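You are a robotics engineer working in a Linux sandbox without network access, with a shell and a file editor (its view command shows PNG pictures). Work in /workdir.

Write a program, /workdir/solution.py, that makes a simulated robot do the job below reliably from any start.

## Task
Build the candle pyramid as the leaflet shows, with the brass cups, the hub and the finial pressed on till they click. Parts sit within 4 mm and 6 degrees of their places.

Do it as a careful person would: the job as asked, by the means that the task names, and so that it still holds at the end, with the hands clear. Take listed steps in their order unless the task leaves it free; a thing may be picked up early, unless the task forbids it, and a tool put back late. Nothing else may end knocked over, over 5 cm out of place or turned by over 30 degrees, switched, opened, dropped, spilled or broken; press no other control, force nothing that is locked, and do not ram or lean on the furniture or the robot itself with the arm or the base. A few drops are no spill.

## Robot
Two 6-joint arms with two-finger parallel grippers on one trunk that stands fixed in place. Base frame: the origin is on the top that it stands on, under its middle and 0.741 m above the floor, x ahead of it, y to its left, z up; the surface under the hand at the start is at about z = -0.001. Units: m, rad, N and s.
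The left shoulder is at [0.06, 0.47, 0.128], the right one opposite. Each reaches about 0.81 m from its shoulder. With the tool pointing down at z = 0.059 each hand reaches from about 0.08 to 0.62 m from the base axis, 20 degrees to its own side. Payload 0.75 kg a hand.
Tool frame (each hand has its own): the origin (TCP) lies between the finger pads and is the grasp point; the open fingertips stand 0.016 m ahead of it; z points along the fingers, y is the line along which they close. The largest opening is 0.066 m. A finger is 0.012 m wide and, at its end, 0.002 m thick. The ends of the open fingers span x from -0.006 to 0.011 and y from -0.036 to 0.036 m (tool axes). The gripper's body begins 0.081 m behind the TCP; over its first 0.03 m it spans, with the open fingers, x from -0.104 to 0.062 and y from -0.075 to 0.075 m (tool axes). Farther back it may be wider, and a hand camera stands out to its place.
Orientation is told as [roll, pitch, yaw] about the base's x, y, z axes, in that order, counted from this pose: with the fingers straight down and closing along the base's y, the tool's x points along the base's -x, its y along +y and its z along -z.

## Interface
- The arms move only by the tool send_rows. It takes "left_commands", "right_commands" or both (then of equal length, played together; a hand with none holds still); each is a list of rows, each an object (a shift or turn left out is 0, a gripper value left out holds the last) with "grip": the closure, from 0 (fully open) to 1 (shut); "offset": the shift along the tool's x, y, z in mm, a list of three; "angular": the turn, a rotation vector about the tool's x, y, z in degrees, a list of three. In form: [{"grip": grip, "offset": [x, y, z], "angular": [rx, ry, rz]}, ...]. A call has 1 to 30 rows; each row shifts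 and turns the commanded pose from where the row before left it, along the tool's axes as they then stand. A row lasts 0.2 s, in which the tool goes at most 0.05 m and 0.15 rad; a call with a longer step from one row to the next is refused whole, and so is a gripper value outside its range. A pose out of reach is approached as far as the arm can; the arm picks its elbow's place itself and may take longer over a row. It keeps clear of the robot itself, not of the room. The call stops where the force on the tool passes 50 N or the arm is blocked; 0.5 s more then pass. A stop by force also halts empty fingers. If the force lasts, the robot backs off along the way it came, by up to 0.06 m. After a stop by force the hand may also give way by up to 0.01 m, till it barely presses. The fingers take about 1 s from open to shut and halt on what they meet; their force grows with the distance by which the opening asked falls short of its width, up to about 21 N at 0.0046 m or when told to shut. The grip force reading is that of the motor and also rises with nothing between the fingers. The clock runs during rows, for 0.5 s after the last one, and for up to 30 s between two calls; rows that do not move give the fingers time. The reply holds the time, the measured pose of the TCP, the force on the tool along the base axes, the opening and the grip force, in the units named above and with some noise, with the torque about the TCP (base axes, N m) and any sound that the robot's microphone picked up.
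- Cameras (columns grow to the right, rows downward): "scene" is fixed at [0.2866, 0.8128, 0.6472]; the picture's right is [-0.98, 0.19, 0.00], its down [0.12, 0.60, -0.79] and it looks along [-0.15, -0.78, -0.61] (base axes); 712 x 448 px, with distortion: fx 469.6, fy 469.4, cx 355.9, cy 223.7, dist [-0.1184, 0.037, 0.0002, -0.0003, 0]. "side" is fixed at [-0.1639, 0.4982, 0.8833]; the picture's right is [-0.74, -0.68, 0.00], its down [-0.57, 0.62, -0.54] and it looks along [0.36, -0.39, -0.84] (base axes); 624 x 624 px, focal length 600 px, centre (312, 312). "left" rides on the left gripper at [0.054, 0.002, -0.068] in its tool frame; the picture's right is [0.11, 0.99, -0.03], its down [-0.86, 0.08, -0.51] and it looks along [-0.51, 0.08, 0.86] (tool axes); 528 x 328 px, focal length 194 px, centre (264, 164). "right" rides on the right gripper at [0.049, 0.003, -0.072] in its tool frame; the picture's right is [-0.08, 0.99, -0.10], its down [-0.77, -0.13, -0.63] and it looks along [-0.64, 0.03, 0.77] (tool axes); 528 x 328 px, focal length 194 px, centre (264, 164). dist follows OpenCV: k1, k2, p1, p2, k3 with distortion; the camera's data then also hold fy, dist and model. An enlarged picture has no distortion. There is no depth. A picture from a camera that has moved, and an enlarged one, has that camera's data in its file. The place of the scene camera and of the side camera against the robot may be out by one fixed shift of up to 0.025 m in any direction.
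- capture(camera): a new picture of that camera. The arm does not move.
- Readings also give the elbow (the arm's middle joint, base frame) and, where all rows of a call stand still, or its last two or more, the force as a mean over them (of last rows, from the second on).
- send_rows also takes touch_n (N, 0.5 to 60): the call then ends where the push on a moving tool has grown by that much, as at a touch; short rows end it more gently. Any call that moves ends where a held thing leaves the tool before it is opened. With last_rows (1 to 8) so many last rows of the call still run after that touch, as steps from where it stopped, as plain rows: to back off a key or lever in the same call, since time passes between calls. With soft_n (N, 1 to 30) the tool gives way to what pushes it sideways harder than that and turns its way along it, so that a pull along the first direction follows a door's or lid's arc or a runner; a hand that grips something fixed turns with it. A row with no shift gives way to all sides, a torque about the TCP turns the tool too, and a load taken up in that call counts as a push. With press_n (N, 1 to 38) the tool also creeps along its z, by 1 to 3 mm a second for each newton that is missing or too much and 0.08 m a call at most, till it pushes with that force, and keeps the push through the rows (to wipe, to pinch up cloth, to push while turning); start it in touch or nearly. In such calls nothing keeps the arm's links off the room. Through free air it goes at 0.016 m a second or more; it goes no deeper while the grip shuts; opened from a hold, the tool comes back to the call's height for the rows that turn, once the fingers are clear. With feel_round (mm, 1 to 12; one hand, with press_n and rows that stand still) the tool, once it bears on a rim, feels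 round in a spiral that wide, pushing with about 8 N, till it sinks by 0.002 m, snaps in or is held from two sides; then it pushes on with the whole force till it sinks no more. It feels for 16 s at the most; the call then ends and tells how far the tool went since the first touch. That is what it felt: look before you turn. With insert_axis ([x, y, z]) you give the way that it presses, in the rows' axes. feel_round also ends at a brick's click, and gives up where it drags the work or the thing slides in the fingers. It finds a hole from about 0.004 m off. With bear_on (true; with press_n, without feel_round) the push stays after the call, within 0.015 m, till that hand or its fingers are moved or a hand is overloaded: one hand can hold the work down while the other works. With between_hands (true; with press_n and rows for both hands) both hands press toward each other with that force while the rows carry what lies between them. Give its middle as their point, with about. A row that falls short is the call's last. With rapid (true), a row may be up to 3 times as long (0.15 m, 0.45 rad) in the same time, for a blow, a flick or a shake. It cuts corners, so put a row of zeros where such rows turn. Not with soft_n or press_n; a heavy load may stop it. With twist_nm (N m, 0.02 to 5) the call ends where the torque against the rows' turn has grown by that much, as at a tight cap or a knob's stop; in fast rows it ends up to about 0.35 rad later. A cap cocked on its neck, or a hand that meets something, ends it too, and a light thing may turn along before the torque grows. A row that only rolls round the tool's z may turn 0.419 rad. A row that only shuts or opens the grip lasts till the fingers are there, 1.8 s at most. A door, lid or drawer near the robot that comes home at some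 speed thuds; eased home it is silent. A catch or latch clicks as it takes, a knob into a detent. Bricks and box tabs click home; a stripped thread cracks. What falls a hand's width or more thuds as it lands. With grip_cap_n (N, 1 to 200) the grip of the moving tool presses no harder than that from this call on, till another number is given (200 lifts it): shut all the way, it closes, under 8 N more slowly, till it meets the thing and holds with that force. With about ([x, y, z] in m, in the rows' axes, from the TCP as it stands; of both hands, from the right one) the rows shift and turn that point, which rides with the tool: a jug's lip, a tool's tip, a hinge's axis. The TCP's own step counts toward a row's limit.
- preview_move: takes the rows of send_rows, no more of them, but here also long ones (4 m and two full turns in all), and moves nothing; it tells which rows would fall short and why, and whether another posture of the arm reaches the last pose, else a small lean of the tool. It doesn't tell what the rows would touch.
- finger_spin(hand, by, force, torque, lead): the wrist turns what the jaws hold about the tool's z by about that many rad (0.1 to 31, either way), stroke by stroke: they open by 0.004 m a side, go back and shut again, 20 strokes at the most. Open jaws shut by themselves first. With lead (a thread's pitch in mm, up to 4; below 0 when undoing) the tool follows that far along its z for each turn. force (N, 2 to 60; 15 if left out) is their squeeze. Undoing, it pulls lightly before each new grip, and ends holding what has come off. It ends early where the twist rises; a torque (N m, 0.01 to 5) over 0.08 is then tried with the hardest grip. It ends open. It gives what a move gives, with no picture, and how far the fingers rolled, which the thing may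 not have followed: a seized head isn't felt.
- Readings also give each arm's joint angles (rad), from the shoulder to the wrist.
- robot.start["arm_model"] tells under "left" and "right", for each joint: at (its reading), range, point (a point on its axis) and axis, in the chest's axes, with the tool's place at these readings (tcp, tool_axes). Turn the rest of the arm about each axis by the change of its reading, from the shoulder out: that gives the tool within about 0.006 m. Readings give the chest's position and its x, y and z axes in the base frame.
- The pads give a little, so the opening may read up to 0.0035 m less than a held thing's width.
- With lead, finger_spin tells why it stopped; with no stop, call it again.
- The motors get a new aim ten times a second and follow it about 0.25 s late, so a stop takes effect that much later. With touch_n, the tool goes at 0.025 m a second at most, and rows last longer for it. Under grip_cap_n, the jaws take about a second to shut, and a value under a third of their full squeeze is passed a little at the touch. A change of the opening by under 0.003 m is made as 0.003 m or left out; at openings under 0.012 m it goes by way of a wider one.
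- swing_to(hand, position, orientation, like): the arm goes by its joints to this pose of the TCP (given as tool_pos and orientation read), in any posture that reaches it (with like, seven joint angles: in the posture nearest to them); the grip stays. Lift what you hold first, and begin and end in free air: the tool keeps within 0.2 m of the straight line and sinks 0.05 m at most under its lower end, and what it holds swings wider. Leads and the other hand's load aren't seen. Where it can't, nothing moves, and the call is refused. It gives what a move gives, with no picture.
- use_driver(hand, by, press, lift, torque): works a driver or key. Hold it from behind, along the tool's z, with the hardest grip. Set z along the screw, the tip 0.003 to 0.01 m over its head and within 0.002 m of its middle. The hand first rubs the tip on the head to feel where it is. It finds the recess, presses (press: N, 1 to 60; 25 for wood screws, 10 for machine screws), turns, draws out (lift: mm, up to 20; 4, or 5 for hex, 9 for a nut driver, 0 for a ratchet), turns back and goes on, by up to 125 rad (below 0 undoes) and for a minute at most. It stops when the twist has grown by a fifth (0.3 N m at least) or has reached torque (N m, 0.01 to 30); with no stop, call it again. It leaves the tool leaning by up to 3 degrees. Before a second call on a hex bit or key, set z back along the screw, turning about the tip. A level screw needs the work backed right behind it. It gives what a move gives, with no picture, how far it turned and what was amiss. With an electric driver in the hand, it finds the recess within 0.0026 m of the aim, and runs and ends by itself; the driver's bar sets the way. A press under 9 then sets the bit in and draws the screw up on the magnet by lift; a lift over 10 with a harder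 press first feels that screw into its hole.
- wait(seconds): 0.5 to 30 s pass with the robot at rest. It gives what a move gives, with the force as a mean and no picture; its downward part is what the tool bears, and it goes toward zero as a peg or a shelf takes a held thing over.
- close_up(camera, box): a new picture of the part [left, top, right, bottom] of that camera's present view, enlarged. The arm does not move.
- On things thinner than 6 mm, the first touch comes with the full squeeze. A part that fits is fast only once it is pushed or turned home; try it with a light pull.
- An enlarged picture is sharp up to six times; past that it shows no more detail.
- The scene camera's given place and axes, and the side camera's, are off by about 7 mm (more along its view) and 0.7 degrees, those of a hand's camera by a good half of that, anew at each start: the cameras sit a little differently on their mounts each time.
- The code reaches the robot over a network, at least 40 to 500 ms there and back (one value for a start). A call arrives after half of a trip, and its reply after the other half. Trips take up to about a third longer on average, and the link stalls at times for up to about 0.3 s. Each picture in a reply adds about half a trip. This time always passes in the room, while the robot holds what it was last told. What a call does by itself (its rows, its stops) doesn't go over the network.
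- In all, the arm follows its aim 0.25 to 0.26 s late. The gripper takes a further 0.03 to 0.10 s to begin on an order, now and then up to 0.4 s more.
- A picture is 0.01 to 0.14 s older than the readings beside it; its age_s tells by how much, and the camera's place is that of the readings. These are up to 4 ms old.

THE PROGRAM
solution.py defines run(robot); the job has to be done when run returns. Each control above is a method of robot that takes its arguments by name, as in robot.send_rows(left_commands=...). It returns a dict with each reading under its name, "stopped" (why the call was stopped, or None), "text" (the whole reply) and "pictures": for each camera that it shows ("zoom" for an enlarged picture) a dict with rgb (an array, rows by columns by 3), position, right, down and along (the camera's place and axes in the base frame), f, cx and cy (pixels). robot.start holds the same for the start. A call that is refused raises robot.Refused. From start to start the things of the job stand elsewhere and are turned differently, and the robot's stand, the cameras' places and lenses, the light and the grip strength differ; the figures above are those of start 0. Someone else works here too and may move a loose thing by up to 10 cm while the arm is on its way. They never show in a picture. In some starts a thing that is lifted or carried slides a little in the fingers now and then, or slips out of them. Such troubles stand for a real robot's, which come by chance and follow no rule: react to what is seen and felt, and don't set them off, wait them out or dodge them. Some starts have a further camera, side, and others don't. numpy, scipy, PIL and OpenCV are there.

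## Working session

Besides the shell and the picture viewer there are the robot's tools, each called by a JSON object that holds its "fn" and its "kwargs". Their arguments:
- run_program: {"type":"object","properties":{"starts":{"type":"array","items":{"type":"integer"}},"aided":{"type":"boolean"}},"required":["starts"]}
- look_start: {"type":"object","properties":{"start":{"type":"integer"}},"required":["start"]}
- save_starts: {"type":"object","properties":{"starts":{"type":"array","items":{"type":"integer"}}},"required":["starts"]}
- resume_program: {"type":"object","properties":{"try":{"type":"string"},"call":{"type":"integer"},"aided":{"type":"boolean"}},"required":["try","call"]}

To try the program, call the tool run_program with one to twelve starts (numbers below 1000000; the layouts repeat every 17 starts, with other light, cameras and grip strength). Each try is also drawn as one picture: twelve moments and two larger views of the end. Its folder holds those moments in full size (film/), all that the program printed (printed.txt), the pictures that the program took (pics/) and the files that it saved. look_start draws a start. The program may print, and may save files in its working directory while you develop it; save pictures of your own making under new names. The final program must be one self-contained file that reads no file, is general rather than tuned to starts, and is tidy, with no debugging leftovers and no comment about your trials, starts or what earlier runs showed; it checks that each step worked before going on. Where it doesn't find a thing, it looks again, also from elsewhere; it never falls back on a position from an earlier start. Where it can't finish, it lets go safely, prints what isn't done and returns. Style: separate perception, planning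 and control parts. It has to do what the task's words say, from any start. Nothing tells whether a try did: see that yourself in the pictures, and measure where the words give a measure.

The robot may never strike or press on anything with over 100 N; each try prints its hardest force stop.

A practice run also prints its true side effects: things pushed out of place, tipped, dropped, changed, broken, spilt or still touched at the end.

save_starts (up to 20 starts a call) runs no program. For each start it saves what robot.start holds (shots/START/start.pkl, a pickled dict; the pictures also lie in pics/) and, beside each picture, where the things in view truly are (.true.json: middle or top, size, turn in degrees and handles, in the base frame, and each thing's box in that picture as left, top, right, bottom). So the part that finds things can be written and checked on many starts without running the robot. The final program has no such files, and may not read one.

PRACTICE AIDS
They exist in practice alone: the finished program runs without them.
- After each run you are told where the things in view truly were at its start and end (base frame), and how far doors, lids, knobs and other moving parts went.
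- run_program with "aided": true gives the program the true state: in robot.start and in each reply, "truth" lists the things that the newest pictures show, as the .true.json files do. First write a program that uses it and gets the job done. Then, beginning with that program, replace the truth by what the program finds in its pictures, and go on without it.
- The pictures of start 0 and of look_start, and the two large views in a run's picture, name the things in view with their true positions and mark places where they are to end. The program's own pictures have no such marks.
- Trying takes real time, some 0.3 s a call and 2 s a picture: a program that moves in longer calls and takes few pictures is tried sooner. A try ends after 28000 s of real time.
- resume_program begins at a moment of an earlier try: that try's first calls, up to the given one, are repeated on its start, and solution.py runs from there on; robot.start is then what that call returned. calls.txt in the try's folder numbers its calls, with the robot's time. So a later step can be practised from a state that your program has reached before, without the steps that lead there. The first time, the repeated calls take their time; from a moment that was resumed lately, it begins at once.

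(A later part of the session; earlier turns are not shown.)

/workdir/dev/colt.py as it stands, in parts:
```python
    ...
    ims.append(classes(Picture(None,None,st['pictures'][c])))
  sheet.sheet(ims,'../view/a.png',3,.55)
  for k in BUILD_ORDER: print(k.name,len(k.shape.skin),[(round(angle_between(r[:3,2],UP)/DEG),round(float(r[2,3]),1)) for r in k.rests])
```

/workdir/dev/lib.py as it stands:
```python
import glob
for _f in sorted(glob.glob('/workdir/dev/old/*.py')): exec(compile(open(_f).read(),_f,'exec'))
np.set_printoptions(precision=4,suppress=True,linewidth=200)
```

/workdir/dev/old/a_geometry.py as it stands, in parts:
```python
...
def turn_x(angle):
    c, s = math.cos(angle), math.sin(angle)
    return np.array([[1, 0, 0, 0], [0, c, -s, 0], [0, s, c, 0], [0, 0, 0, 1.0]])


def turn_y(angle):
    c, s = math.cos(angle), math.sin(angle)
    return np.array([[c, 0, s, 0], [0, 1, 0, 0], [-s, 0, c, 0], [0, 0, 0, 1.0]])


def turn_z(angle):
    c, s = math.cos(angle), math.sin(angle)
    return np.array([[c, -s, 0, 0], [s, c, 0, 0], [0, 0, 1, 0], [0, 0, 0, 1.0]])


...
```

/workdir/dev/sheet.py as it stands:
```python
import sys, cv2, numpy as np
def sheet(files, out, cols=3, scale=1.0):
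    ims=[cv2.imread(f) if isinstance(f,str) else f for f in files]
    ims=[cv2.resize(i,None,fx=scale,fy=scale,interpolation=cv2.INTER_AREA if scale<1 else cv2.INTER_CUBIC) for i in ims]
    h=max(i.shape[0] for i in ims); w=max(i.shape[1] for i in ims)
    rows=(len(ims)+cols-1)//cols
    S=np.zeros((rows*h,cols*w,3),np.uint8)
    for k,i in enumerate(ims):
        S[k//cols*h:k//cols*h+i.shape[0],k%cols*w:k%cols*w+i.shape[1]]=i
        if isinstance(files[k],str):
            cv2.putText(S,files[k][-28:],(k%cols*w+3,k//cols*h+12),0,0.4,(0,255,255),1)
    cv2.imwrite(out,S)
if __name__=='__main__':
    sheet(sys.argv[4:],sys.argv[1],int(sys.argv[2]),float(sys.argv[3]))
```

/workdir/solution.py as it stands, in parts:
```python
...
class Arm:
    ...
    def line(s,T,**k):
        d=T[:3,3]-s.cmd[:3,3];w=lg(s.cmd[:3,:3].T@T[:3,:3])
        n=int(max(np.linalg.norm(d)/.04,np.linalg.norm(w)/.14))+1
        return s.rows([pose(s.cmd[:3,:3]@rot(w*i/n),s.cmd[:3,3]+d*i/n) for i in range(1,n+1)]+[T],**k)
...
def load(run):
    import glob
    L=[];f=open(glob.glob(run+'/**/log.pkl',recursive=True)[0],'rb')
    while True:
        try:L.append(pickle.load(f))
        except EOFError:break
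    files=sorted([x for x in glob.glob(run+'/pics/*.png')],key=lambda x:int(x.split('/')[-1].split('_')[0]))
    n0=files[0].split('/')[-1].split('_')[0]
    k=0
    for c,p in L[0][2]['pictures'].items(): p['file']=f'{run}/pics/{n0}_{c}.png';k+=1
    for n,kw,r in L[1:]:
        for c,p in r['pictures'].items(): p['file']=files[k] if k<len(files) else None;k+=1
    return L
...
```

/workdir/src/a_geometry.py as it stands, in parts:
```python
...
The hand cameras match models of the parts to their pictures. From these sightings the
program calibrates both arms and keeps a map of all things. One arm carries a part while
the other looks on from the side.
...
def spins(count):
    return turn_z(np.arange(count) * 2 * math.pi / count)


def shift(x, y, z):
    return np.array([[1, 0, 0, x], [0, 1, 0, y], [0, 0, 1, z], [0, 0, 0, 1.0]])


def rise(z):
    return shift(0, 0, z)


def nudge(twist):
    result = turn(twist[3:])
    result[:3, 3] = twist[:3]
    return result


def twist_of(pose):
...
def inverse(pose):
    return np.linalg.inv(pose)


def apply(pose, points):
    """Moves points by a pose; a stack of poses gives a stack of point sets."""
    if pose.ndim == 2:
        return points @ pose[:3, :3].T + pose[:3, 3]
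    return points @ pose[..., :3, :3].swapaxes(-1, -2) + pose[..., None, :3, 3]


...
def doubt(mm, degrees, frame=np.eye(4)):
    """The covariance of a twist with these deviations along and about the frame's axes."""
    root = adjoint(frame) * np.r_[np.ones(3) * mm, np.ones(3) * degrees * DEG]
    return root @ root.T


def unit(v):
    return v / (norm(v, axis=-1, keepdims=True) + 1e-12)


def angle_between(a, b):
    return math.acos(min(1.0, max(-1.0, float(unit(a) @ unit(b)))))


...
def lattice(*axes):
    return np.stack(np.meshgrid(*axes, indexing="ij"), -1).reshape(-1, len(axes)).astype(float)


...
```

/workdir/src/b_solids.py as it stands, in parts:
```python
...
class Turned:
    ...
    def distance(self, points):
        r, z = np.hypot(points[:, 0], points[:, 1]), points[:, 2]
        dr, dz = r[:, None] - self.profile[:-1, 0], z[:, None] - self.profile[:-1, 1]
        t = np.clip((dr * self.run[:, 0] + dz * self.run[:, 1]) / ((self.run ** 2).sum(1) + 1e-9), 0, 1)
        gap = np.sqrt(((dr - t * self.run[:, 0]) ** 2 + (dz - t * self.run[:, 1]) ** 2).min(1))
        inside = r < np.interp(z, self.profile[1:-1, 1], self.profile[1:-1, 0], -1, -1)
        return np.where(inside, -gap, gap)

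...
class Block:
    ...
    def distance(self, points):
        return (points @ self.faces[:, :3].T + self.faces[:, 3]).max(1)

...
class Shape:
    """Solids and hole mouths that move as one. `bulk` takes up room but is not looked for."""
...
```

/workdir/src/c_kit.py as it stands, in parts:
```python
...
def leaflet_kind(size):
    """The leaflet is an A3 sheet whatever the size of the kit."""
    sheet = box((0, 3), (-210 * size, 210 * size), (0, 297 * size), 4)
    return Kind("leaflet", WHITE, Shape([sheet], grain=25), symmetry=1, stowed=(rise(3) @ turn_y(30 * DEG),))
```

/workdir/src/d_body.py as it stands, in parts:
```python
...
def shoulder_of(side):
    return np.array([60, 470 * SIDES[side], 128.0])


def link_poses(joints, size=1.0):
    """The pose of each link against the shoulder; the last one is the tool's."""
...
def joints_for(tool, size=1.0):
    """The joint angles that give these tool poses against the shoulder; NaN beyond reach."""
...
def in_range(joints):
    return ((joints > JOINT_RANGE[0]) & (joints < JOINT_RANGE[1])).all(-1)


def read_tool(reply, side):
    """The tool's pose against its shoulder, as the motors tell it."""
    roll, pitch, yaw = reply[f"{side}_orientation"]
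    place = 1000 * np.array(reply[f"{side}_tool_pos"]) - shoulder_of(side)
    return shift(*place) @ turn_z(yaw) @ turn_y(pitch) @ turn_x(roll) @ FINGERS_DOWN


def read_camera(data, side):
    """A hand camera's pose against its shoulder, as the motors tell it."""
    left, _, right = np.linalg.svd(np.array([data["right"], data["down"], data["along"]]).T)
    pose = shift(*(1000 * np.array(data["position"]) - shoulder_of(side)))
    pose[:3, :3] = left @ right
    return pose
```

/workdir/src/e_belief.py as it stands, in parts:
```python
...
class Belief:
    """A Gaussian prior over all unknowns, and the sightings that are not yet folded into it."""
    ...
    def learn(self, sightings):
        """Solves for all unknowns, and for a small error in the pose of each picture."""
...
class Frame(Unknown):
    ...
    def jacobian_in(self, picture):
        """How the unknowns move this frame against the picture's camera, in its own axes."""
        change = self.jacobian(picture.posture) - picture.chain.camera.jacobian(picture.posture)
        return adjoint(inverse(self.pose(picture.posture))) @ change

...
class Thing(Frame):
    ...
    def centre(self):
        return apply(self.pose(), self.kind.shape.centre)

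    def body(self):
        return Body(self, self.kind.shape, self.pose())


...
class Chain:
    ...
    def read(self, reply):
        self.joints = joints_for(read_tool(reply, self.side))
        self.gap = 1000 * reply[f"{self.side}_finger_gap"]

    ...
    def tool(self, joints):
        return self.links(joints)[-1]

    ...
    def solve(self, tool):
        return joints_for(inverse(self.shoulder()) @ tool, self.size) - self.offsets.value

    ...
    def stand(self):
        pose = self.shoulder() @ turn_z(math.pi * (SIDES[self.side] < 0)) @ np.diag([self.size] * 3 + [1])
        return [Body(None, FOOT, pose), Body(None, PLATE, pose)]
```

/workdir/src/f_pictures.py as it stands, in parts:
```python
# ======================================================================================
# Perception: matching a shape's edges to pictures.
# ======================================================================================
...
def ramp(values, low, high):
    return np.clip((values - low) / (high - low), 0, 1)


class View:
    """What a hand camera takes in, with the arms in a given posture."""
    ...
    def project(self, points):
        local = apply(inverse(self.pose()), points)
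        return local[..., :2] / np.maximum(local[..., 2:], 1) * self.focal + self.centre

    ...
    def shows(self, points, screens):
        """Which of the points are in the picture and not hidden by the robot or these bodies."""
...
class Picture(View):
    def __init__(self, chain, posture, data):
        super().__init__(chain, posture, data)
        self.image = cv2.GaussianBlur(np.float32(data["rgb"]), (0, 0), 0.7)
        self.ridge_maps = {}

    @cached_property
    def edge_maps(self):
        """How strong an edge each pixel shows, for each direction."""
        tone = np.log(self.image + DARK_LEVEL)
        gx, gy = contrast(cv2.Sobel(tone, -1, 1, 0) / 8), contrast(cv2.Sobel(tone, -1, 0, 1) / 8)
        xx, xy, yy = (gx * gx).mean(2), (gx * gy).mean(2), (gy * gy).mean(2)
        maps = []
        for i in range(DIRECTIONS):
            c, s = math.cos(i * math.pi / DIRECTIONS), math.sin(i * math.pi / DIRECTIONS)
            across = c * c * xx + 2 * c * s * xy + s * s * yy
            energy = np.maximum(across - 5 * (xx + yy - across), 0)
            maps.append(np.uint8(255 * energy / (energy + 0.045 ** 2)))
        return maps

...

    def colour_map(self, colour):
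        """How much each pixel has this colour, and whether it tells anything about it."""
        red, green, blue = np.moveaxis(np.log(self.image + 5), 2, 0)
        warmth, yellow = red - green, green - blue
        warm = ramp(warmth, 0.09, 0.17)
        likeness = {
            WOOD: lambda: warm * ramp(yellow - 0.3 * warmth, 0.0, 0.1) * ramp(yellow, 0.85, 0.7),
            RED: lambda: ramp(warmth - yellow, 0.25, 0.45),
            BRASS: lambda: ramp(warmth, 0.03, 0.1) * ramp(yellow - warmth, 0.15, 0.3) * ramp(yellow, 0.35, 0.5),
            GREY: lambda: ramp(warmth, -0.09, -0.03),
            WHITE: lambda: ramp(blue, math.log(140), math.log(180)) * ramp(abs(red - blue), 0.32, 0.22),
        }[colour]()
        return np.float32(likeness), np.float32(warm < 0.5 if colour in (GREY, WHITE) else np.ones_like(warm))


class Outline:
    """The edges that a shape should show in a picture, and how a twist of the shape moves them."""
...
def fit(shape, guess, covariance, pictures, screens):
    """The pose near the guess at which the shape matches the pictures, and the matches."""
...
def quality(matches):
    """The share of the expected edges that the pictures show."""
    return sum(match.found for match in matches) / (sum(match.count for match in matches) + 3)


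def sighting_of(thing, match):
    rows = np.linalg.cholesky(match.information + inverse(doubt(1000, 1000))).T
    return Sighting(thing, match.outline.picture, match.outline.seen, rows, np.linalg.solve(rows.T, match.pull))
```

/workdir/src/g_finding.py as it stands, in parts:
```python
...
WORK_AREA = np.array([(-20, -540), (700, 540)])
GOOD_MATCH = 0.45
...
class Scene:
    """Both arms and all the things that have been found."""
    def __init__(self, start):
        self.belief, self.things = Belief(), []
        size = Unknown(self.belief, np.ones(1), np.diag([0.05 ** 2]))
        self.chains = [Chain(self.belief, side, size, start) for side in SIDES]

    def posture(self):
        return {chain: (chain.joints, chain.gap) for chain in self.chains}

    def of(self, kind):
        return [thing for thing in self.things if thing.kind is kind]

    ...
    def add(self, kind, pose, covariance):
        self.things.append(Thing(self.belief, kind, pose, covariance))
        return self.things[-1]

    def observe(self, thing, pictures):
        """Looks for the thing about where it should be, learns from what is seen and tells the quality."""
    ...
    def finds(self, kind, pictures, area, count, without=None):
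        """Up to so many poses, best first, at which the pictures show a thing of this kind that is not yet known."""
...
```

```bash
cd /workdir && python - <<'E'
s=open('src/f_pictures.py').read()
s=s.replace('''    def colour_map(self, colour):
        """How much each pixel has this colour, and whether it tells anything about it."""
        red, green, blue = np.moveaxis(np.log(self.image + 5), 2, 0)
''','''    def finger_tint(self):
        """The camera's colour cast, read from the grey fingers."""
        fingers = zip(FINGERS, self.chain.bodies(*self.posture[self.chain]))
        points = np.vstack([apply(body.pose, lattice(range(7), (4 * sign, 6 * sign), range(-25, 0))) for sign, body in fingers])
        column, row = np.clip(self.project(points), 0, self.size - 1).astype(int).T
        tones = np.log(self.image[row, column] + 5)
        return np.median(tones - tones.mean(1, keepdims=True), 0)

    def colour_map(self, colour):
        """How much each pixel has this colour, and whether it tells anything about it."""
        red, green, blue = np.moveaxis(np.log(self.image + 5) - self.chain.tint, 2, 0)
''')
open('src/f_pictures.py','w').write(s)
s=open('src/g_finding.py').read()
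s=s.replace('''size, start) for side in SIDES]
''','''size, start) for side in SIDES]
        for chain in self.chains:
            chain.tint = Picture(chain, self.posture(), chain.lens).finger_tint()
        self.surveyed = False
''')
open('src/g_finding.py','w').write(s)
E
cat > src/h_planning.py <<'E'


# ======================================================================================
# Planning: free space, routes, places to look from, and grips.
# ======================================================================================

FAR = 40.0
JOINT_LEVERS = np.array([520, 520, 380, 240, 240, 110])
WALL = Shape([box((690, 900), (-900, 900), (0, 900), 200), box((560, 900), (-900, 900), (430, 900), 200)], grain=200)
UNSEEN = Shape([box((0, 900), (-600, 600), (0, 170), 200), box((450, 900), (-600, 600), (0, 270), 200)], grain=200)


def parked(chain):
    return chain.solve(shift(260, 400 * SIDES[chain.side], 290) @ FINGERS_DOWN)


def travel(a, b):
    """About how far the hand moves between two sets of joint angles."""
    return norm((b - a) * JOINT_LEVERS, axis=-1)


class Space:
    """What one arm, and the thing it holds, has to keep clear of."""

    def __init__(self, scene, chain, without=(), other_joints=None):
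        self.chain = chain
        self.loads = [thing for thing in scene.things if thing.parent is chain and thing not in without]
        other = next(other for other in scene.chains if other is not chain)
        fixtures = (MAST, WALL) if scene.surveyed else (MAST, WALL, UNSEEN)
        bodies = scene.bodies(*without, *self.loads) + chain.stand() + other.stand()
        bodies += [Body(None, shape, np.eye(4)) for shape in fixtures]
        for joints in [other.joints] if other_joints is None else other_joints:
            bodies += other.bodies(joints, FULL_GAP)
        self.shapes = [body.shape for body in bodies]
        self.berths = np.array([25.0 * (body.owner is other) for body in bodies])
        self.into = inverse(np.array([body.pose for body in bodies]))
        self.centres = np.array([shape.centre for shape in self.shapes])[:, None]
        self.extents = np.array([shape.extent for shape in self.shapes])[:, None]

    def clearance_of(self, shape, poses):
        points, slack = apply(poses, shape.skin), max(0.0, 0.4 * (shape.grain - 8))
        result = np.minimum(points[..., 2].min(1), FAR)
        outside = np.maximum(abs(apply(self.into, apply(poses, shape.centre[None])[:, 0]) - self.centres) - self.extents, 0)
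        near = norm(outside, axis=2) < shape.radius + FAR + self.berths[:, None]
        for i in np.flatnonzero(near.any(1)):
            local = apply(self.into[i], points[near[i]])
            close = (abs(local - self.centres[i]) < self.extents[i] + FAR / 2 + self.berths[i] + slack).all(2)
            gaps = np.full(close.shape, FAR)
            gaps[close] = self.shapes[i].distance(local[close]) - self.berths[i] - slack
            result[near[i]] = np.minimum(result[near[i]], gaps.min(1))
        return result

    def clearance(self, joints, gap):
        """The room left round the arm and its load, for each set of joint angles."""
        bodies = self.chain.bodies(joints, gap)[:-1]
        bodies += [Body(load, load.kind.shape, self.chain.tool(joints) @ load.value) for load in self.loads]
        return np.minimum.reduce([self.clearance_of(shape, poses) for _, shape, poses in bodies])

    def passable(self, a, b, margin):
        path = np.linspace(a, b, int(travel(a, b) / 14) + 2)
        return all(self.clearance(part, self.chain.gap).min() > margin for part in (path[::5], path))

    def ladder(self, joints):
        """Ever higher poses above this one, as far as the way up is free."""
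        rungs = [joints]
        margin = min(5.0, self.clearance(joints[None], self.chain.gap)[0] - 2)
        for step in (15, 25, 30, 40, 40, 50, 50):
            higher = self.chain.solve(rise(step) @ self.chain.tool(rungs[-1]))
            if not in_range(higher):
                higher = rungs[-1] - np.eye(6)[1] * step / JOINT_LEVERS[1]
            if not (in_range(higher) and self.passable(rungs[-1], higher, margin)):
                break
            rungs.append(higher)
        return rungs

    def route(self, goal):
        """Joint angles that lead up, across and down to the goal, or None."""
        up, down = self.ladder(self.chain.joints), self.ladder(goal)
        room_up, room_down = (self.clearance(np.array(rungs), self.chain.gap) for rungs in (up, down))
        pairs = sorted(itertools.product(range(len(up)), range(len(down))), key=sum)
        for margin, detour in ((15, []), (7, []), (7, [parked(self.chain)])):
            for i, j in pairs:
                across = [up[i], *detour, down[j]]
                if min(room_up[i], room_down[j]) > margin and all(self.passable(a, b, margin) for a, b in zip(across, across[1:])):
                    return up[:i] + across + down[:j][::-1]
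        return None


def vantage_points(chain, target, distances, elevations, count=3000):
    """Random joint angles with which the hand's camera looks at the target."""
    azimuth, roll = dice.uniform(0, 2 * math.pi, (2, count))
    cameras = shift(*target) @ turn_z(azimuth) @ turn_y(-(90 + dice.uniform(*elevations, count)) * DEG)
    cameras[:, :3, 3] -= cameras[:, :3, 2] * dice.uniform(*distances, (count, 1))
    cameras = cameras @ turn_z(roll) @ turn_x(dice.uniform(-0.3, -0.1, count)) @ turn_y(dice.uniform(-0.3, 0.3, count))
    joints = chain.solve(cameras @ inverse(chain.camera.value))
    return joints[in_range(joints) & (abs(joints[:, 3]) < 1.7)]


def calibration_views(scene, chain, base):
    """Looks at the base, those first whose outcome is least sure."""
    joints = vantage_points(chain, base.centre(), (250, 400), (40, 88))[:120]
    joints = joints[Space(scene, chain).clearance(joints, FULL_GAP) > 16]

    def surprise(angles):
        slope = base.jacobian_in(View(chain, {chain: (angles, FULL_GAP)}, chain.lens))
        return np.linalg.slogdet(doubt(0.4, 0.2) + slope @ scene.belief.covariance @ slope.T)[1]

    return sorted(joints, key=surprise, reverse=True)


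def clear_views(space, points, screens, posture, distance, elevation, unlike=()):
    """Looks at the points from about this distance and elevation, the clearest first.

    `unlike` holds eye positions whose line of sight should not be repeated.
    """
    chain, target = space.chain, points.mean(0)
    joints = np.vstack([chain.joints, vantage_points(chain, target, (0.7 * distance, 1.7 * distance), (10, 88))])
    sight = (chain.tool(joints) @ chain.camera.value)[:, :3, 3] - target
    costs = ((np.arcsin(unit(sight)[:, 2]) / DEG - elevation) / 25) ** 2 + (np.log(norm(sight, axis=1) / distance) / 0.6) ** 2
    costs += travel(chain.joints, joints) / 1500
    for eye in unlike:
        costs += 2 * ramp(unit(sight) @ unit(eye - target), 0.6, 1)
    order = costs.argsort()[:150]
    order = order[space.clearance(joints[order], FULL_GAP) > 16][:25]
    for i in order:
        view = View(chain, {**posture, chain: (joints[i], FULL_GAP)}, chain.lens)
        costs[i] += 5 * (1 - view.shows(points, screens).mean())
    return joints[sorted(order, key=lambda i: costs[i])]


Grip = namedtuple("Grip", "chain pinch pose")
Stop = namedtuple("Stop", "pose lift seat")
Move = namedtuple("Move", "chain pinch hold stop spin")


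def grips_of(kind, chain):
    """The ways to hold a part such that only the finger pads touch it."""
    for pinch, flip, pitch in itertools.product(kind.pinches, spins(1 if kind.symmetry > 2 else 2), range(-180, 180, 10)):
        pose = shift(pinch.x, 0, pinch.z) @ turn_y(pitch * DEG) @ flip @ FINGERS_DOWN @ shift(*-PINCH_POINT * chain.size)
        skin = apply(inverse(pose), kind.shape.skin) / chain.size
        beyond_pads = abs(skin[:, 1]) > pinch.width / 2 / chain.size + 0.5
        room = [finger.distance(skin[beyond_pads] - (0, sign * pinch.width / 2 / chain.size, 0)).min(initial=FAR)
                for sign, finger in FINGERS.items()]
        if min(room) > 0.5 and PALM.distance(skin).min() > 8:
            yield Grip(chain, pinch, pose)


def like_turns(kind):
    """The turns that leave a part the same to the fingers and to its seat."""
    turns = spins(ROUND if kind.symmetry > 2 else kind.symmetry)
    return np.vstack([turns, turns @ rise(2 * kind.shape.centre[2]) @ FINGERS_DOWN]) if kind.reversible else turns


def open_gap(chain, pinch):
    return min(FULL_GAP, pinch.width / chain.size + 13)


def awkwardness(chain, tools, lifts):
    """A cost for working at these tool poses and straight above them; infinite where the arm cannot."""
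    costs = 1.2 * np.arccos(np.clip(-tools[..., 2, 2], -1, 1)) ** 2 + 12 * tools[..., 2, 1] ** 2
    upright = (tools[..., 2, 2] < -0.3) & (abs(tools[..., 2, 1]) < 0.6)
    low = tools[upright]
    high = low.copy()
    high[:, 2, 3] += np.broadcast_to(lifts, upright.shape)[upright]
    joints = chain.solve(np.array([low, high]))
    tight = ramp(joints, JOINT_RANGE[0] + 0.35, JOINT_RANGE[0]) + ramp(joints, JOINT_RANGE[1] - 0.2, JOINT_RANGE[1])
    costs[upright] += np.where(in_range(joints).all(0), 0.8 * (tight.max(0) ** 2).sum(1), np.inf)
    return np.where(upright, costs, np.inf)


def cheapest_chain(costs, goals):
    """Stops and grips, by turns, from stop 0 to one of the goals, given the cost of each grip at each stop."""
    reached, trail = np.r_[0, np.full(len(costs) - 1, np.inf)], []
    for _ in range(4):
        holding = reached[:, None] + costs
        arriving = holding.min(0) + costs
        reached = arriving.min(1)
        trail.append((holding.argmin(0), arriving.argmin(1)))
        if reached[goals].min() < np.inf:
            steps = [goals[reached[goals].argmin()]]
            for source, grip in trail[::-1]:
                steps = [source[grip[steps[0]]], grip[steps[0]], *steps]
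            return steps
    return None


def plan_move(scene, thing, goals, by_way_of=()):
    """The first move on the best way to bring a thing to one of the goals, or None."""
    turns = like_turns(thing.kind)
    stops = [Stop(thing.pose(), 25, None), *goals, *by_way_of]
    grips = [grip for chain in scene.chains for grip in grips_of(thing.kind, chain)]
    spaces = {chain: Space(scene, chain, [thing], other_joints=[]) for chain in scene.chains}
    poses, lifts = np.array([stop.pose @ turns for stop in stops]), np.array([[stop.lift] for stop in stops])
    costs = np.stack([awkwardness(grip.chain, poses @ grip.pose, lifts) + grip.pinch.cost / 2 for grip in grips], 1)
    least, checked = costs.min(2), set()
    while steps := cheapest_chain(least, np.arange(1, 1 + len(goals))):
        unchecked = {(steps[i + side], steps[i]) for i in range(1, len(steps), 2) for side in (-1, 1)} - checked
        if not unchecked:
            grip, (take, leave) = grips[steps[1]], turns[costs[steps[:3:2], steps[1]].argmin(1)]
            return Move(grip.chain, grip.pinch, take @ grip.pose, stops[steps[2]], leave @ inverse(take))
        for s, g in unchecked:
            chain, pinch, pose = grips[g]
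            usable = np.isfinite(costs[s, g])
            tools = np.vstack([rise(share * stops[s].lift) @ poses[s, usable] @ pose for share in (0, 0.5, 1)])
            room = spaces[chain].clearance(chain.solve(tools), open_gap(chain, pinch)).reshape(3, -1)
            costs[s, g, usable] += np.where(room.min(0) > 0.7, 2.5 * (ramp(room, 10, 0) ** 2).mean(0), np.inf)
            least[s, g] = costs[s, g].min()
        checked |= unchecked
    return None
E
cat > src/i_control.py <<'E'


# ======================================================================================
# Control. The joints are soft and have friction, so each aim leads its joint by a little.
# ======================================================================================

FRICTION_LEAD = np.outer([-1, 0, 1], [4.5, 11, 8, 2, 2, 5]) * 1e-3
JOINT_GIVE = np.array([4, 3.8, 4, 10, 10, 15]) * 1e-6
READING_SIGNS = {"left": np.array([-1, 1, 1, -1, 1, -1]), "right": np.ones(6)}


class Setback(Exception):
    """A step did not go as planned; it may be tried again."""


def sag(joints):
    """How far the arm's own weight turns each joint past its aim."""
    upper, lower = joints[1], joints[1] + joints[2]
    hand = math.sin(lower) * math.cos(joints[4]) + math.cos(lower) * math.cos(joints[3]) * math.sin(joints[4])
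    elbow = 3.4 * math.sin(lower) + 0.67 * hand
    return 0.0033 * np.array([0, elbow + 5.8 * math.sin(upper) + math.cos(upper), elbow, 0, 0, 0])


class Arm:
    def __init__(self, robot, scene, chain):
        self.robot, self.scene, self.chain, self.side = robot, scene, chain, chain.side
        self.command, self.in_step = read_tool(robot.start, self.side), False
        self.lead, self.reply = FRICTION_LEAD.copy(), robot.start

    def take(self, reply):
        self.reply = reply
        for chain in self.scene.chains:
            chain.read(reply)
        if reply["stopped"]:
            self.command, self.in_step = read_tool(reply, self.side), False
            raise Setback(reply["stopped"])

    def send(self, aims, gap=None):
        """Commands these joint angles, a row for each unless the step is too long for one."""
        rows, previous = [], joints_for(self.command)
        for aim in aims:
            step = twist_of(inverse(self.command) @ link_poses(aim)[-1])
            parts = int(max(norm(step[:3]) / 45, norm(step[3:]) / 0.135)) + 1
            for pose in link_poses(np.linspace(previous, aim, parts + 1)[1:])[-1]:
                step = twist_of(inverse(self.command) @ pose)
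                offset, angular = step[:3].round(1), (step[3:] / DEG).round(2)
                self.command = self.command @ nudge(np.r_[offset, angular * DEG])
                rows.append({"offset": offset.tolist(), "angular": angular.tolist()})
            previous = aim
        if gap is not None:
            rows[0]["grip"] = float(np.clip(1 - gap / FULL_GAP, 0, 1))
        for first in range(0, len(rows), 30):
            self.take(self.robot.send_rows(**{f"{self.side}_commands": rows[first:first + 30]}))

    def set_gap(self, gap):
        self.send([joints_for(self.command)] * 3, gap)

    def get_in_step(self):
        """Rows add up from the last command; naming that pose outright makes sure what it is."""
        aim = self.chain.joints - sag(self.chain.joints)
        self.command, self.in_step = link_poses(aim)[-1], True
        self.take(self.robot.swing_to(
            hand=self.side, position=((self.command[:3, 3] + shoulder_of(self.side)) / 1000).tolist(),
            orientation=Rotation.from_matrix((self.command @ FINGERS_DOWN)[:3, :3]).as_euler("xyz").tolist(),
            like=np.insert(aim * READING_SIGNS[self.side], 2, 0).tolist()))

    def aim_for(self, joints, way):
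        return joints - sag(joints) + self.lead[way + 1, range(6)]

    def follow(self, path, pace):
        """Moves through these joint angles, easing in and out, by up to `pace` millimetres a row."""
        path = np.array(path)
        if not np.isfinite(path).all():
            raise Setback("a pose is out of reach")
        marks = np.r_[0, np.cumsum(travel(path[:-1], path[1:]))]
        stations = [0.0]
        while stations[-1] < marks[-1]:
            stations.append(stations[-1] + min(pace, 4 + 0.7 * stations[-1], 1.5 + 0.35 * (marks[-1] - stations[-1])))
        joints = np.array([np.interp(stations, marks, angles) for angles in path.T]).T
        ways = np.round(np.clip(np.diff(joints, axis=0) / 4e-4, -1, 1)).astype(int)
        self.send([self.aim_for(*step) for step in zip(joints[1:], ways)])

    def go(self, goal, pace=40):
        """Travels to these joint angles round all that is known; tells whether there was a way."""
        if travel(self.chain.joints, goal) < 1:
            return True
        path = Space(self.scene, self.chain).route(goal)
        if path is None:
            return False
        if not self.in_step:
            self.get_in_step()
        self.lead = (self.lead + FRICTION_LEAD) / 2
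        self.follow(path, pace)
        if travel(self.chain.joints, goal) > 12:
            self.in_step = False
            raise Setback(f"the {self.side} arm fell short of its goal")
        return True

    def slide(self, tool, pace):
        """Moves the tool in a straight line."""
        start = self.chain.pose()
        twist = twist_of(inverse(start) @ tool)
        shares = np.linspace(0, 1, int(norm(twist[:3]) / 5) + 2)
        self.follow(self.chain.solve(np.array([start @ nudge(share * twist) for share in shares])), pace)

    def photograph(self, points=None):
        """A picture from the hand's camera: all of its view, or the part round these points."""
        if points is None:
            data = self.robot.capture(camera=self.side)["pictures"][self.side]
        else:
            view = View(self.chain, self.scene.posture(), self.chain.lens)
            pixels = np.clip(view.project(points), 0, view.size)
            half = view.size * np.clip(((np.ptp(pixels, axis=0) + 24) / view.size).max(), 1 / 6, 1) / 2
            middle = np.clip((pixels.min(0) + pixels.max(0)) / 2, half, view.size - half)
            frame = [int(round(edge)) for edge in (*(middle - half), *(middle + half))]
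            data = self.robot.close_up(camera=self.side, box=frame)["pictures"]["zoom"]
        self.chain.joints = joints_for(read_camera(data, self.side) @ inverse(self.chain.bracket))
        return Picture(self.chain, self.scene.posture(), data)
E
cat > src/j_job.py <<'E'


# ======================================================================================
# The job: looking round.
# ======================================================================================

class Lookout:
    """Moves the cameras about to calibrate the arms and to find things."""

    def __init__(self, robot):
        self.scene = Scene(robot.start)
        self.arms = [Arm(robot, self.scene, chain) for chain in self.scene.chains]
        self.base = None

    def other(self, arm):
        return self.arms[arm is self.arms[0]]

    def go(self, arm, goals, pace=40):
        """Goes to the first of these joint angles to which there is a way, if need be after parking the other arm."""
        for _ in range(2):
            if any(arm.go(goal, pace) for goal in goals[:4]):
                return
            self.other(arm).go(parked(self.other(arm).chain))
        raise Setback(f"the {arm.side} arm finds no free way")

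    def face(self, arm, points, distance, elevation, unlike=(), without=()):
        """Brings the arm's camera to where it has a clear view of the points."""
        eyes = [picture.pose()[:3, 3] for picture in unlike]
        self.go(arm, clear_views(Space(self.scene, arm.chain), points, self.scene.bodies(*without), self.scene.posture(),
                                 distance, elevation, eyes))
        if arm.chain.gap < FULL_GAP - 5:
            arm.set_gap(FULL_GAP)

    def overlook(self, arm, x, y, elevation, unlike=()):
        self.face(arm, lattice(x + np.linspace(-150, 150, 5), y + np.linspace(-150, 150, 5), [20]), 340, elevation, unlike,
                  self.scene.things)
        return arm.photograph()

    def find_base(self):
        pictures = []
        for arm in self.arms * 3:
            pictures.append(self.overlook(arm, 320, 0, 70, pictures))
            for pose in self.scene.finds(BASE, pictures[-1:], WORK_AREA, 1):
                close = arm.photograph(apply(pose, BASE.shape.skin))
                fits = [fit(BASE.shape, pose @ spin, doubt(3, 2), [close], []) for spin in spins(8)[:4]]
                pose, matches = max(fits, key=lambda result: quality(result[1]))
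                level = shift(*pose[:2, 3], 0) @ turn_z(math.atan2(pose[1, 0], pose[0, 0]))
                self.base = self.scene.add(BASE, level, doubt(np.array([50, 50, 0.05]), np.array([0.02, 0.02, 20])))
                self.scene.belief.learn([sighting_of(self.base, match) for match in matches])
                return arm
            self.go(arm, [parked(arm.chain)])
        raise Setback("the base is not to be seen")

    def calibrate(self):
        for arm in sorted(self.arms, key=lambda arm: -abs(arm.chain.pose()[1, 3])):
            self.go(arm, [parked(arm.chain)])
        first = self.find_base()
        for arm in (first, self.other(first)):
            good = 0
            for _ in range(20):
                self.go(arm, calibration_views(self.scene, arm.chain, self.base))
                margin = 1.5 if good < 3 else 1.1
                picture = arm.photograph(apply(self.base.pose(), margin * BASE.shape.skin))
                good += self.scene.observe(self.base, [picture]) > GOOD_MATCH
                if good == 11:
                    break
            else:
                raise Setback(f"the {arm.side} arm could not be calibrated")
            self.go(arm, [parked(arm.chain)])

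    def overview(self):
        pictures = []
        for arm in self.arms:
            for x, y, elevation in ((130, 270, 75), (390, 290, 75), (260, 330, 55), (220, 130, 65), (400, 220, 55),
                                    (520, 30, 40)):
                pictures.append(self.overlook(arm, x, y * SIDES[arm.side], elevation, pictures[-3:]))
            self.go(arm, [parked(arm.chain)])
        return pictures


def run(robot):
    lookout = Lookout(robot)
    lookout.calibrate()
    lookout.overview()
E
cat > dev/tail.py <<'E'


# ---------------- development logging (not part of the final program) ----------------
import pickle as _pk, time as _time, traceback as _tb, io as _io, zlib as _zl
np.set_printoptions(precision=2, suppress=True, linewidth=200)
_G = globals()
class _P(_pk.Pickler):
    names = None
    def persistent_id(s, o):
        if _P.names is None: _P.names = {id(v): k for k, v in _G.items() if not k.startswith('_') and isinstance(v, (type, Kind, Shape))}
        if id(o) in _P.names: return _P.names[id(o)]
        if isinstance(o, _Log): return '_robot'
        if isinstance(o, Kind): return '_leaflet:%r' % float(o.shape.extent[1] / 210)
        if isinstance(o, np.ndarray) and o.dtype == np.uint8 and o.ndim == 3: return '_blank'
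class _U(_pk.Unpickler):
    def persistent_load(s, n):
        if n == '_blank': return np.zeros((328, 528, 3), 'u1')
        if n.startswith('_leaflet') and n not in _G: _G[n] = leaflet_kind(float(n[9:]))
        return _G.get(n)
def _dumps(o):
    f = _io.BytesIO(); _P(f).dump(o); return _zl.compress(f.getvalue(), 1)
def _loads(b): return _U(_io.BytesIO(_zl.decompress(b))).load()
Picture.__getstate__ = lambda s: {k: v for k, v in s.__dict__.items() if k not in ('image', 'edge_maps', 'ridge_maps')}
_LIGHT = [False]
Belief.__getstate__ = lambda s: {} if _LIGHT[0] else s.__dict__
class _Log:
    def __init__(s, robot):
        s.r = robot; s.start = robot.start; s.Refused = robot.Refused; s.f = open('log.pkl', 'wb'); s.n = 0; s.put('start', {}, robot.start)
    def put(s, n, k, r):
        r = dict(r); r['pictures'] = {c: {a: b for a, b in p.items() if a != 'rgb'} for c, p in r.get('pictures', {}).items()}
        _pk.dump((s.n, n, k, r), s.f); s.f.flush()
    def note(s, tag, o, light=True):
        _LIGHT[0] = light; _pk.dump((s.n, 'note', tag, _dumps(o)), s.f); s.f.flush(); _LIGHT[0] = False
    def __getattr__(s, n):
        def f(**k):
            s.n += 1; r = getattr(s.r, n)(**k); s.put(n, k, r)
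            if r['stopped']: print('   STOP', s.n, r['stopped'][:130])
            for key in r:
                if 'sound' in key or 'heard' in key or 'micro' in key: print('   SOUND', s.n, key, r[key])
            return r
        return f
def _wrap(cls, name):
    def deco(g):
        if hasattr(cls, name):
            f = getattr(cls, name); setattr(cls, name, lambda *a, **k: g(f, *a, **k))
    return deco
def _hooks():
    @_wrap(Arm, 'photograph')
    def _(f, s, *a, **k):
        p = f(s, *a, **k); p.n = _robot.n; return p
    @_wrap(Scene, 'observe')
    def _(f, s, thing, pictures, *a, **k):
        before = thing.pose(); J = thing.jacobian_in(pictures[0])
        _robot.note('observe', (s, thing, pictures, J @ s.belief.covariance @ J.T))
        q = f(s, thing, pictures, *a, **k); after = thing.pose()
        _robot.note('observed', (s, thing, pictures, q))
        print('   see %s %s q=%.2f moved %s tilt %.1f turn %.1f' % (thing.kind.name, [p.n for p in pictures], q, (after - before)[:3, 3].round(1),
              angle_between(after[:3, 2], UP) / DEG, norm(twist_of(inverse(before) @ after)[3:]) / DEG))
        return q
    @_wrap(Scene, 'finds')
    def _(f, s, kind, pictures, *a, **k):
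        r = f(s, kind, pictures, *a, **k); _robot.note('finds', (s, kind, pictures, a, k, r))
        print('   finds', kind.name, _robot.n, [(*apply(p, kind.shape.centre).round().astype(int).tolist(), round(angle_between(p[:3, 2], UP) / DEG)) for p in r]); return r
    @_wrap(Lookout, 'overview')
    def _(f, s, *a, **k):
        r = f(s, *a, **k); _robot.note('overview', (s, r), False); return r
    @_wrap(Lookout, 'calibrate')
    def _(f, s):
        f(s); print('k', 1 / s.arms[0].chain.size, 'base', s.base.pose()[:3, 3] / s.arms[0].chain.size, twist_of(s.base.pose())[5] / DEG)
        for c in s.scene.chains: print(c.side, twist_of(c.mount.value) * np.repeat([1, 57.3], 3), c.offsets.value * 1000, twist_of(inverse(c.bracket) @ c.camera.value) * np.repeat([1, 57.3], 3))
    if '_more_hooks' in _G: _more_hooks()
_run = run
def run(robot):
    global _robot
    _robot = _Log(robot); _hooks(); t = _time.process_time()
    try: (_G.get('_dev_run') or _run)(_robot)
    except Exception: print(_tb.format_exc()[-1500:])
    print('calls', _robot.n, 'cpu', round(_time.process_time() - t))
E
cat > mk.sh <<'E'
#!/bin/bash
# mk.sh final | mk.sh [extra dev files]
cd /workdir
if [ "$1" = final ]; then cat src/*.py > solution.py; else cat src/*.py dev/tail.py $(ls dev/tail2.py 2>/dev/null) "$@" > solution.py; fi
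python -c "import ast;ast.parse(open('solution.py').read())"; wc -l solution.py
E
chmod +x mk.sh; ./mk.sh
cat > dev/new.py <<'E'
import glob,pickle,sys,os
sys.path.insert(0,'/workdir/dev')
for _f in sorted(glob.glob('/workdir/src/*.py'))+['/workdir/dev/tail.py']: exec(compile(open(_f).read(),_f,'exec'))
from sheet import sheet
loads=_loads
class Run:
    def __init__(s,name):
        s.dir=glob.glob(f'/workdir/runs/{name}')[0];s.L=[];f=open(s.dir+'/log.pkl','rb')
        while True:
            try:s.L.append(pickle.load(f))
            except Exception:break
    def notes(s,tag,lo=0,hi=1e9): return ((n,loads(r)) for n,k,t,r in s.L if k=='note' and t==tag and lo<=n<=hi)
    def fill(s,p):
        p.bgr=cv2.imread(glob.glob(f'{s.dir}/pics/{p.n:03d}_*.png')[0]);p.image=cv2.GaussianBlur(np.float32(p.bgr[...,::-1]),(0,0),.7);p.ridge_maps={};return p
def draw(p,items,screens=[],z=1,text=''):
    im=cv2.resize(p.bgr,None,fx=z,fy=z,interpolation=cv2.INTER_CUBIC if z>=1 else cv2.INTER_AREA)
    for o,shape,pose in items:
        O=Outline(p,shape,pose,[b for b in screens if b.owner is not o],4/z)
        for u,k in zip(O.pixels,O.sorts): cv2.circle(im,tuple(((u+.5)*z*16-8).astype(int)),11,[(255,255,0),(255,0,255),(0,255,255)][k],-1,cv2.LINE_AA,4)
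    cv2.putText(im,f'{p.n} {text}',(3,14),0,.45,(0,255,255),1);return im
E
python - <<'E'
import sys;sys.path.insert(0,'dev')
from new import *
import time
for s in range(17):
    st=pickle.load(open(f'shots/{s}/start.pkl','rb'));sc=Scene(st);t=time.time();out=[]
    for c in sorted(sc.chains,key=lambda c:-abs(c.pose()[1,3])):
        S=Space(sc,c);r=S.route(parked(c));out+=[c.side,S.clearance(c.joints[None],66),r and len(r)];c.joints=parked(c)
    print(s,*out,round(time.time()-t,2))
t=time.time();print(len(clear_views(S,lattice([200,400],[-100,100],[0]),[],sc.posture(),340,70)),time.time()-t)
E
```

```text
1565 solution.py
0 right [40.] 2 left [40.] 2 0.03
1 right [40.] 2 left [23.93] 2 0.03
2 right [21.12] 2 left [40.] 2 0.03
3 right [40.] 2 left [16.56] 2 0.03
4 left [21.41] 2 right [40.] 2 0.03
5 right [40.] 2 left [26.65] 2 0.03
6 right [40.] 2 left [17.83] 2 0.03
7 right [40.] 2 left [18.15] 2 0.03
8 right [40.] 2 left [40.] 2 0.02
9 right [40.] 2 left [14.43] 3 0.03
10 right [24.38] 2 left [21.93] 2 0.03
11 right [18.51] 2 left [15.86] 2 0.03
12 right [-16.01] 7 left [15.25] 2 0.03
13 right [40.] 2 left [23.65] 2 0.03
14 right [14.81] 3 left [13.48] 3 0.03
15 right [23.91] 2 left [22.05] 2 0.03
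16 right [25.5] 2 left [24.46] 2 0.03
25 0.027790546417236328
```

{"fn": "run_program", "kwargs": {"starts": [0,13]}}

```text
start 0: the program ran to its end; ended at 384 s after 105 calls; force stops 0; side effects: none; picture: runs/012_start0/film.png
truly, at the start (base frame, m): pyramid base middle [0.394, 0.059, 0.03], turned 122.0 degrees; turntable middle [0.38, 0.367, 0.087], turned 88.0 degrees; turned pillar middle [0.408, 0.422, 0.072], turned -36.0 degrees; turned pillar middle [0.417, 0.254, 0.072], turned 3.0 degrees; cross beam middle [0.207, -0.161, 0.005], turned 85.0 degrees; slim red candle middle [0.297, 0.416, 0.04], turned 99.0 degrees; slim red candle middle [0.3, 0.36, 0.04], turned 123.0 degrees; slim red candle middle [0.303, 0.304, 0.04], turned -135.0 degrees; slim red candle middle [0.306, 0.248, 0.04], turned -129.0 degrees; wooden vane middle [0.394, -0.13, 0.035], turned 91.0 degrees; wooden vane middle [0.397, -0.25, 0.035], turned -89.0 degrees; wooden vane middle [0.445, -0.129, 0.035], turned 91.0 degrees; wooden vane middle [0.448, -0.248, 0.035], turned -89.0 degrees; wooden vane middle [0.497, -0.128, 0.035], turned 91.0 degrees; wooden vane middle [0.499, -0.247, 0.035], turned -89.0 degrees; brass candle cup middle [0.237, 0.413, 0.021], turned -44.0 degrees
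truly, at the end (base frame, m): pyramid base middle [0.394, 0.059, 0.03], turned 122.0 degrees; turntable middle [0.38, 0.367, 0.087], turned 88.0 degrees; turned pillar middle [0.408, 0.422, 0.072], turned -36.0 degrees; turned pillar middle [0.417, 0.254, 0.072], turned 3.0 degrees; cross beam middle [0.207, -0.161, 0.005], turned 85.0 degrees; slim red candle middle [0.297, 0.416, 0.04], turned 99.0 degrees; slim red candle middle [0.3, 0.36, 0.04], turned 123.0 degrees; slim red candle middle [0.303, 0.304, 0.04], turned -135.0 degrees; slim red candle middle [0.306, 0.248, 0.04], turned -129.0 degrees; wooden vane middle [0.394, -0.13, 0.035], turned 91.0 degrees; wooden vane middle [0.397, -0.25, 0.035], turned -89.0 degrees; wooden vane middle [0.445, -0.129, 0.035], turned 91.0 degrees; wooden vane middle [0.448, -0.248, 0.035], turned -89.0 degrees; wooden vane middle [0.497, -0.128, 0.035], turned 91.0 degrees; wooden vane middle [0.499, -0.247, 0.035], turned -89.0 degrees; brass candle cup middle [0.237, 0.413, 0.021], turned -44.0 degrees
   finds base 6 [(391, 34, 32, 0)]
   see base [10] q=0.96 moved [-2.6 -3.3 -0. ] tilt 0.0 turn 1.9
   see base [12] q=0.95 moved [-0.1  0.5  0. ] tilt 0.0 turn 0.1
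   see base [14] q=0.96 moved [2.6 0.9 0. ] tilt 0.0 turn 0.2
   see base [18] q=0.86 moved [-0.9 -0.1  0. ] tilt 0.0 turn 0.1
   see base [21] q=0.88 moved [1.4 0.2 0. ] tilt 0.0 turn 0.0
   see base [23] q=0.88 moved [ 0.4 -0.  -0. ] tilt 0.0 turn 0.0
   see base [26] q=0.95 moved [0.6 0.1 0. ] tilt 0.0 turn 0.0
   see base [30] q=0.93 moved [ 0. -0. -0.] tilt 0.0 turn 0.0
   see base [32] q=0.96 moved [ 0.2  0.1 -0. ] tilt 0.0 turn 0.0
   see base [35] q=0.96 moved [-0.2  0.1 -0. ] tilt 0.0 turn 0.0
   see base [38] q=0.84 moved [0.3 0.1 0. ] tilt 0.0 turn 0.0
   see base [41] q=0.93 moved [ 0.  -1.7 -0. ] tilt 0.0 turn 0.0
   see base [44] q=0.91 moved [ 0.9 -0.  -0. ] tilt 0.0 turn 0.1
   see base [46] q=0.92 moved [-0.7  0.2  0. ] tilt 0.0 turn 0.1
   see base [49] q=0.88 moved [-0.6 -0.8  0. ] tilt 0.0 turn 0.1
   see base [52] q=0.95 moved [-0.3 -0.1  0. ] tilt 0.0 turn 0.0
   see base [54] q=0.81 moved [-0.4 -0.2 -0. ] tilt 0.0 turn 0.0
   see base [56] q=0.91 moved [-0.1  0.1  0. ] tilt 0.0 turn 0.0
   see base [58] q=0.93 moved [0.1 0.1 0. ] tilt 0.0 turn 0.0
   see base [60] q=0.94 moved [-0. -0. -0.] tilt 0.0 turn 0.0
   see base [63] q=0.88 moved [ 0.1 -0.1  0. ] tilt 0.0 turn 0.0
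   see base [67] q=0.88 moved [-0.1 -0.  -0. ] tilt 0.0 turn 0.0
k 0.9675451577128305 base [389.18  63.01  -0.  ] 122.58045712429204
left [ 0.17 -1.91  0.54  0.34 -0.47 -0.07] [-7.38  6.22  7.24 56.09 35.67 23.47] [-0.34 -1.34  1.59 -0.34 -0.07 -0.02]
right [-0.43  1.32  1.03 -0.29 -0.05  0.09] [ 8.91 -0.9   1.73 -3.75 -5.43 38.15] [-0.78  3.28 -5.27  0.3  -0.11  0.02]
calls 105 cpu 5

start 13: the program ran to its end; ended at 391 s after 111 calls; force stops 0; side effects: none; picture: runs/012_start13/film.png
truly, at the start (base frame, m): pyramid base middle [0.242, 0.026, 0.029], turned -166.0 degrees; turntable middle [0.396, 0.25, 0.085], turned -66.0 degrees; turned pillar middle [0.39, 0.34, 0.071], turned -118.0 degrees; turned pillar middle [0.367, 0.176, 0.071], turned -126.0 degrees; cross beam middle [0.195, -0.125, 0.022], turned -51.0 degrees; slim red candle middle [0.282, 0.355, 0.039], turned 103.0 degrees; slim red candle middle [0.275, 0.301, 0.039], turned -180.0 degrees; slim red candle middle [0.267, 0.246, 0.039], turned 45.0 degrees; slim red candle middle [0.259, 0.192, 0.039], turned -79.0 degrees; wooden vane middle [0.333, -0.182, 0.034], turned 80.0 degrees; wooden vane middle [0.313, -0.298, 0.034], turned -100.0 degrees; wooden vane middle [0.383, -0.19, 0.034], turned 80.0 degrees; wooden vane middle [0.363, -0.306, 0.034], turned -100.0 degrees; wooden vane middle [0.432, -0.199, 0.034], turned 80.0 degrees; wooden vane middle [0.412, -0.315, 0.034], turned -100.0 degrees; brass candle cup middle [0.16, 0.345, 0.012], turned -171.0 degrees
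truly, at the end (base frame, m): pyramid base middle [0.242, 0.026, 0.029], turned -166.0 degrees; turntable middle [0.396, 0.25, 0.085], turned -66.0 degrees; turned pillar middle [0.39, 0.34, 0.071], turned -118.0 degrees; turned pillar middle [0.367, 0.176, 0.071], turned -126.0 degrees; cross beam middle [0.195, -0.125, 0.022], turned -51.0 degrees; slim red candle middle [0.282, 0.355, 0.039], turned 103.0 degrees; slim red candle middle [0.275, 0.301, 0.039], turned -180.0 degrees; slim red candle middle [0.267, 0.246, 0.039], turned 45.0 degrees; slim red candle middle [0.259, 0.192, 0.039], turned -79.0 degrees; wooden vane middle [0.333, -0.182, 0.034], turned 80.0 degrees; wooden vane middle [0.313, -0.298, 0.034], turned -100.0 degrees; wooden vane middle [0.383, -0.19, 0.034], turned 80.0 degrees; wooden vane middle [0.363, -0.306, 0.034], turned -100.0 degrees; wooden vane middle [0.432, -0.199, 0.034], turned 80.0 degrees; wooden vane middle [0.412, -0.315, 0.034], turned -100.0 degrees; brass candle cup middle [0.16, 0.345, 0.012], turned -171.0 degrees
   finds base 6 []
   finds base 9 [(225, 40, 32, 1)]
   see base [13] q=0.97 moved [12.1 -7.4  0. ] tilt 0.0 turn 2.6
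   see base [16] q=0.93 moved [ 3.1 -1.4  0. ] tilt 0.0 turn 0.5
   see base [19] q=0.88 moved [ 0.9 -1.   0. ] tilt 0.0 turn 0.4
   see base [22] q=0.89 moved [ 1.2 -0.9  0. ] tilt 0.0 turn 0.1
   see base [24] q=0.92 moved [ 0. -0.  0.] tilt 0.0 turn 0.0
   see base [26] q=0.96 moved [ 0.7 -0.1 -0. ] tilt 0.0 turn 0.0
   see base [30] q=0.96 moved [-0.  0. -0.] tilt 0.0 turn 0.0
   see base [34] q=0.91 moved [-0.  -0.1  0. ] tilt 0.0 turn 0.0
   see base [37] q=0.85 moved [-0.1  0.   0. ] tilt 0.0 turn 0.0
   see base [39] q=0.97 moved [-0. -0. -0.] tilt 0.0 turn 0.0
   see base [42] q=0.93 moved [ 0.1 -0.1  0. ] tilt 0.0 turn 0.0
   see base [46] q=0.89 moved [ 0.8  0.9 -0. ] tilt 0.0 turn 0.1
   see base [49] q=0.94 moved [ 1.9 -0.2 -0. ] tilt 0.0 turn 0.2
   see base [53] q=0.93 moved [-1.2 -0.3  0. ] tilt 0.0 turn 0.1
   see base [56] q=0.93 moved [-0.6  0.3  0. ] tilt 0.0 turn 0.1
   see base [58] q=0.87 moved [0.2 0.4 0. ] tilt 0.0 turn 0.0
   see base [61] q=0.94 moved [-0.3  0.   0. ] tilt 0.0 turn 0.0
   see base [64] q=0.92 moved [ 0.3 -0.  -0. ] tilt 0.0 turn 0.0
   see base [67] q=0.94 moved [-0.2  0.   0. ] tilt 0.0 turn 0.0
   see base [71] q=0.94 moved [-0.  -0.1 -0. ] tilt 0.0 turn 0.0
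   see base [73] q=0.93 moved [ 0.1 -0.1 -0. ] tilt 0.0 turn 0.0
   see base [76] q=0.87 moved [-0.1  0.1 -0. ] tilt 0.0 turn 0.0
k 0.9479907543593863 base [241.82  22.55   0.  ] -166.90100846224718
left [-0.17 -1.3  -1.39  0.   -0.44 -0.01] [ -1.16   6.14  -3.03 -22.39 -18.15 -25.82] [ 1.33  1.45 -6.43 -0.12 -0.12 -0.12]
right [-0.43  1.77 -1.58 -0.39  0.55  0.05] [  4.52 -12.91  -0.95 -50.52  24.98  44.12] [-0.09  2.92 -5.24  0.38  0.06  0.09]
calls 111 cpu 5
```

```bash
cd /workdir && python - <<'E'
s=open('dev/tail.py').read()
s=s.replace("_run = run\n","""_run = run
import builtins as _bi
def _to_file():
    f = open('debug.txt', 'w')
    def p(*a):
        _bi.print(*a, file=f, flush=True)
        if not str(a[0]).startswith(' '): _bi.print(*a)
    _G['print'] = p
""").replace("_robot = _Log(robot); _hooks();","_robot = _Log(robot); _hooks(); _to_file();").replace("print('k', 1","print(' k', 1").replace("print(c.side, twist_of","print(' ', c.side, twist_of")
open('dev/tail.py','w').write(s)
import sys;sys.path.insert(0,'dev')
from new import *
R=Run('012_start13');n,(lo,P)=next(R.notes('overview'))
sheet([draw(R.fill(p),[],z=.75) for p in P],'view/a.png',4)
for p in P: print(p.n,p.pose()[:3,3].round(),end=' ')
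E
```

```text
Traceback (most recent call last):
  File "<stdin>", line 15, in <module>
  File "/workdir/dev/new.py", line 14, in fill
    p.bgr=cv2.imread(glob.glob(f'{s.dir}/pics/{p.n:03d}_*.png')[0]);p.image=cv2.GaussianBlur(np.float32(p.bgr[...,::-1]),(0,0),.7);p.ridge_maps={};return p
                     ~~~~~~~~~~~~~~~~~~~~~~~~~~~~~~~~~~~~~~~~~~^^^
IndexError: list index out of range
```

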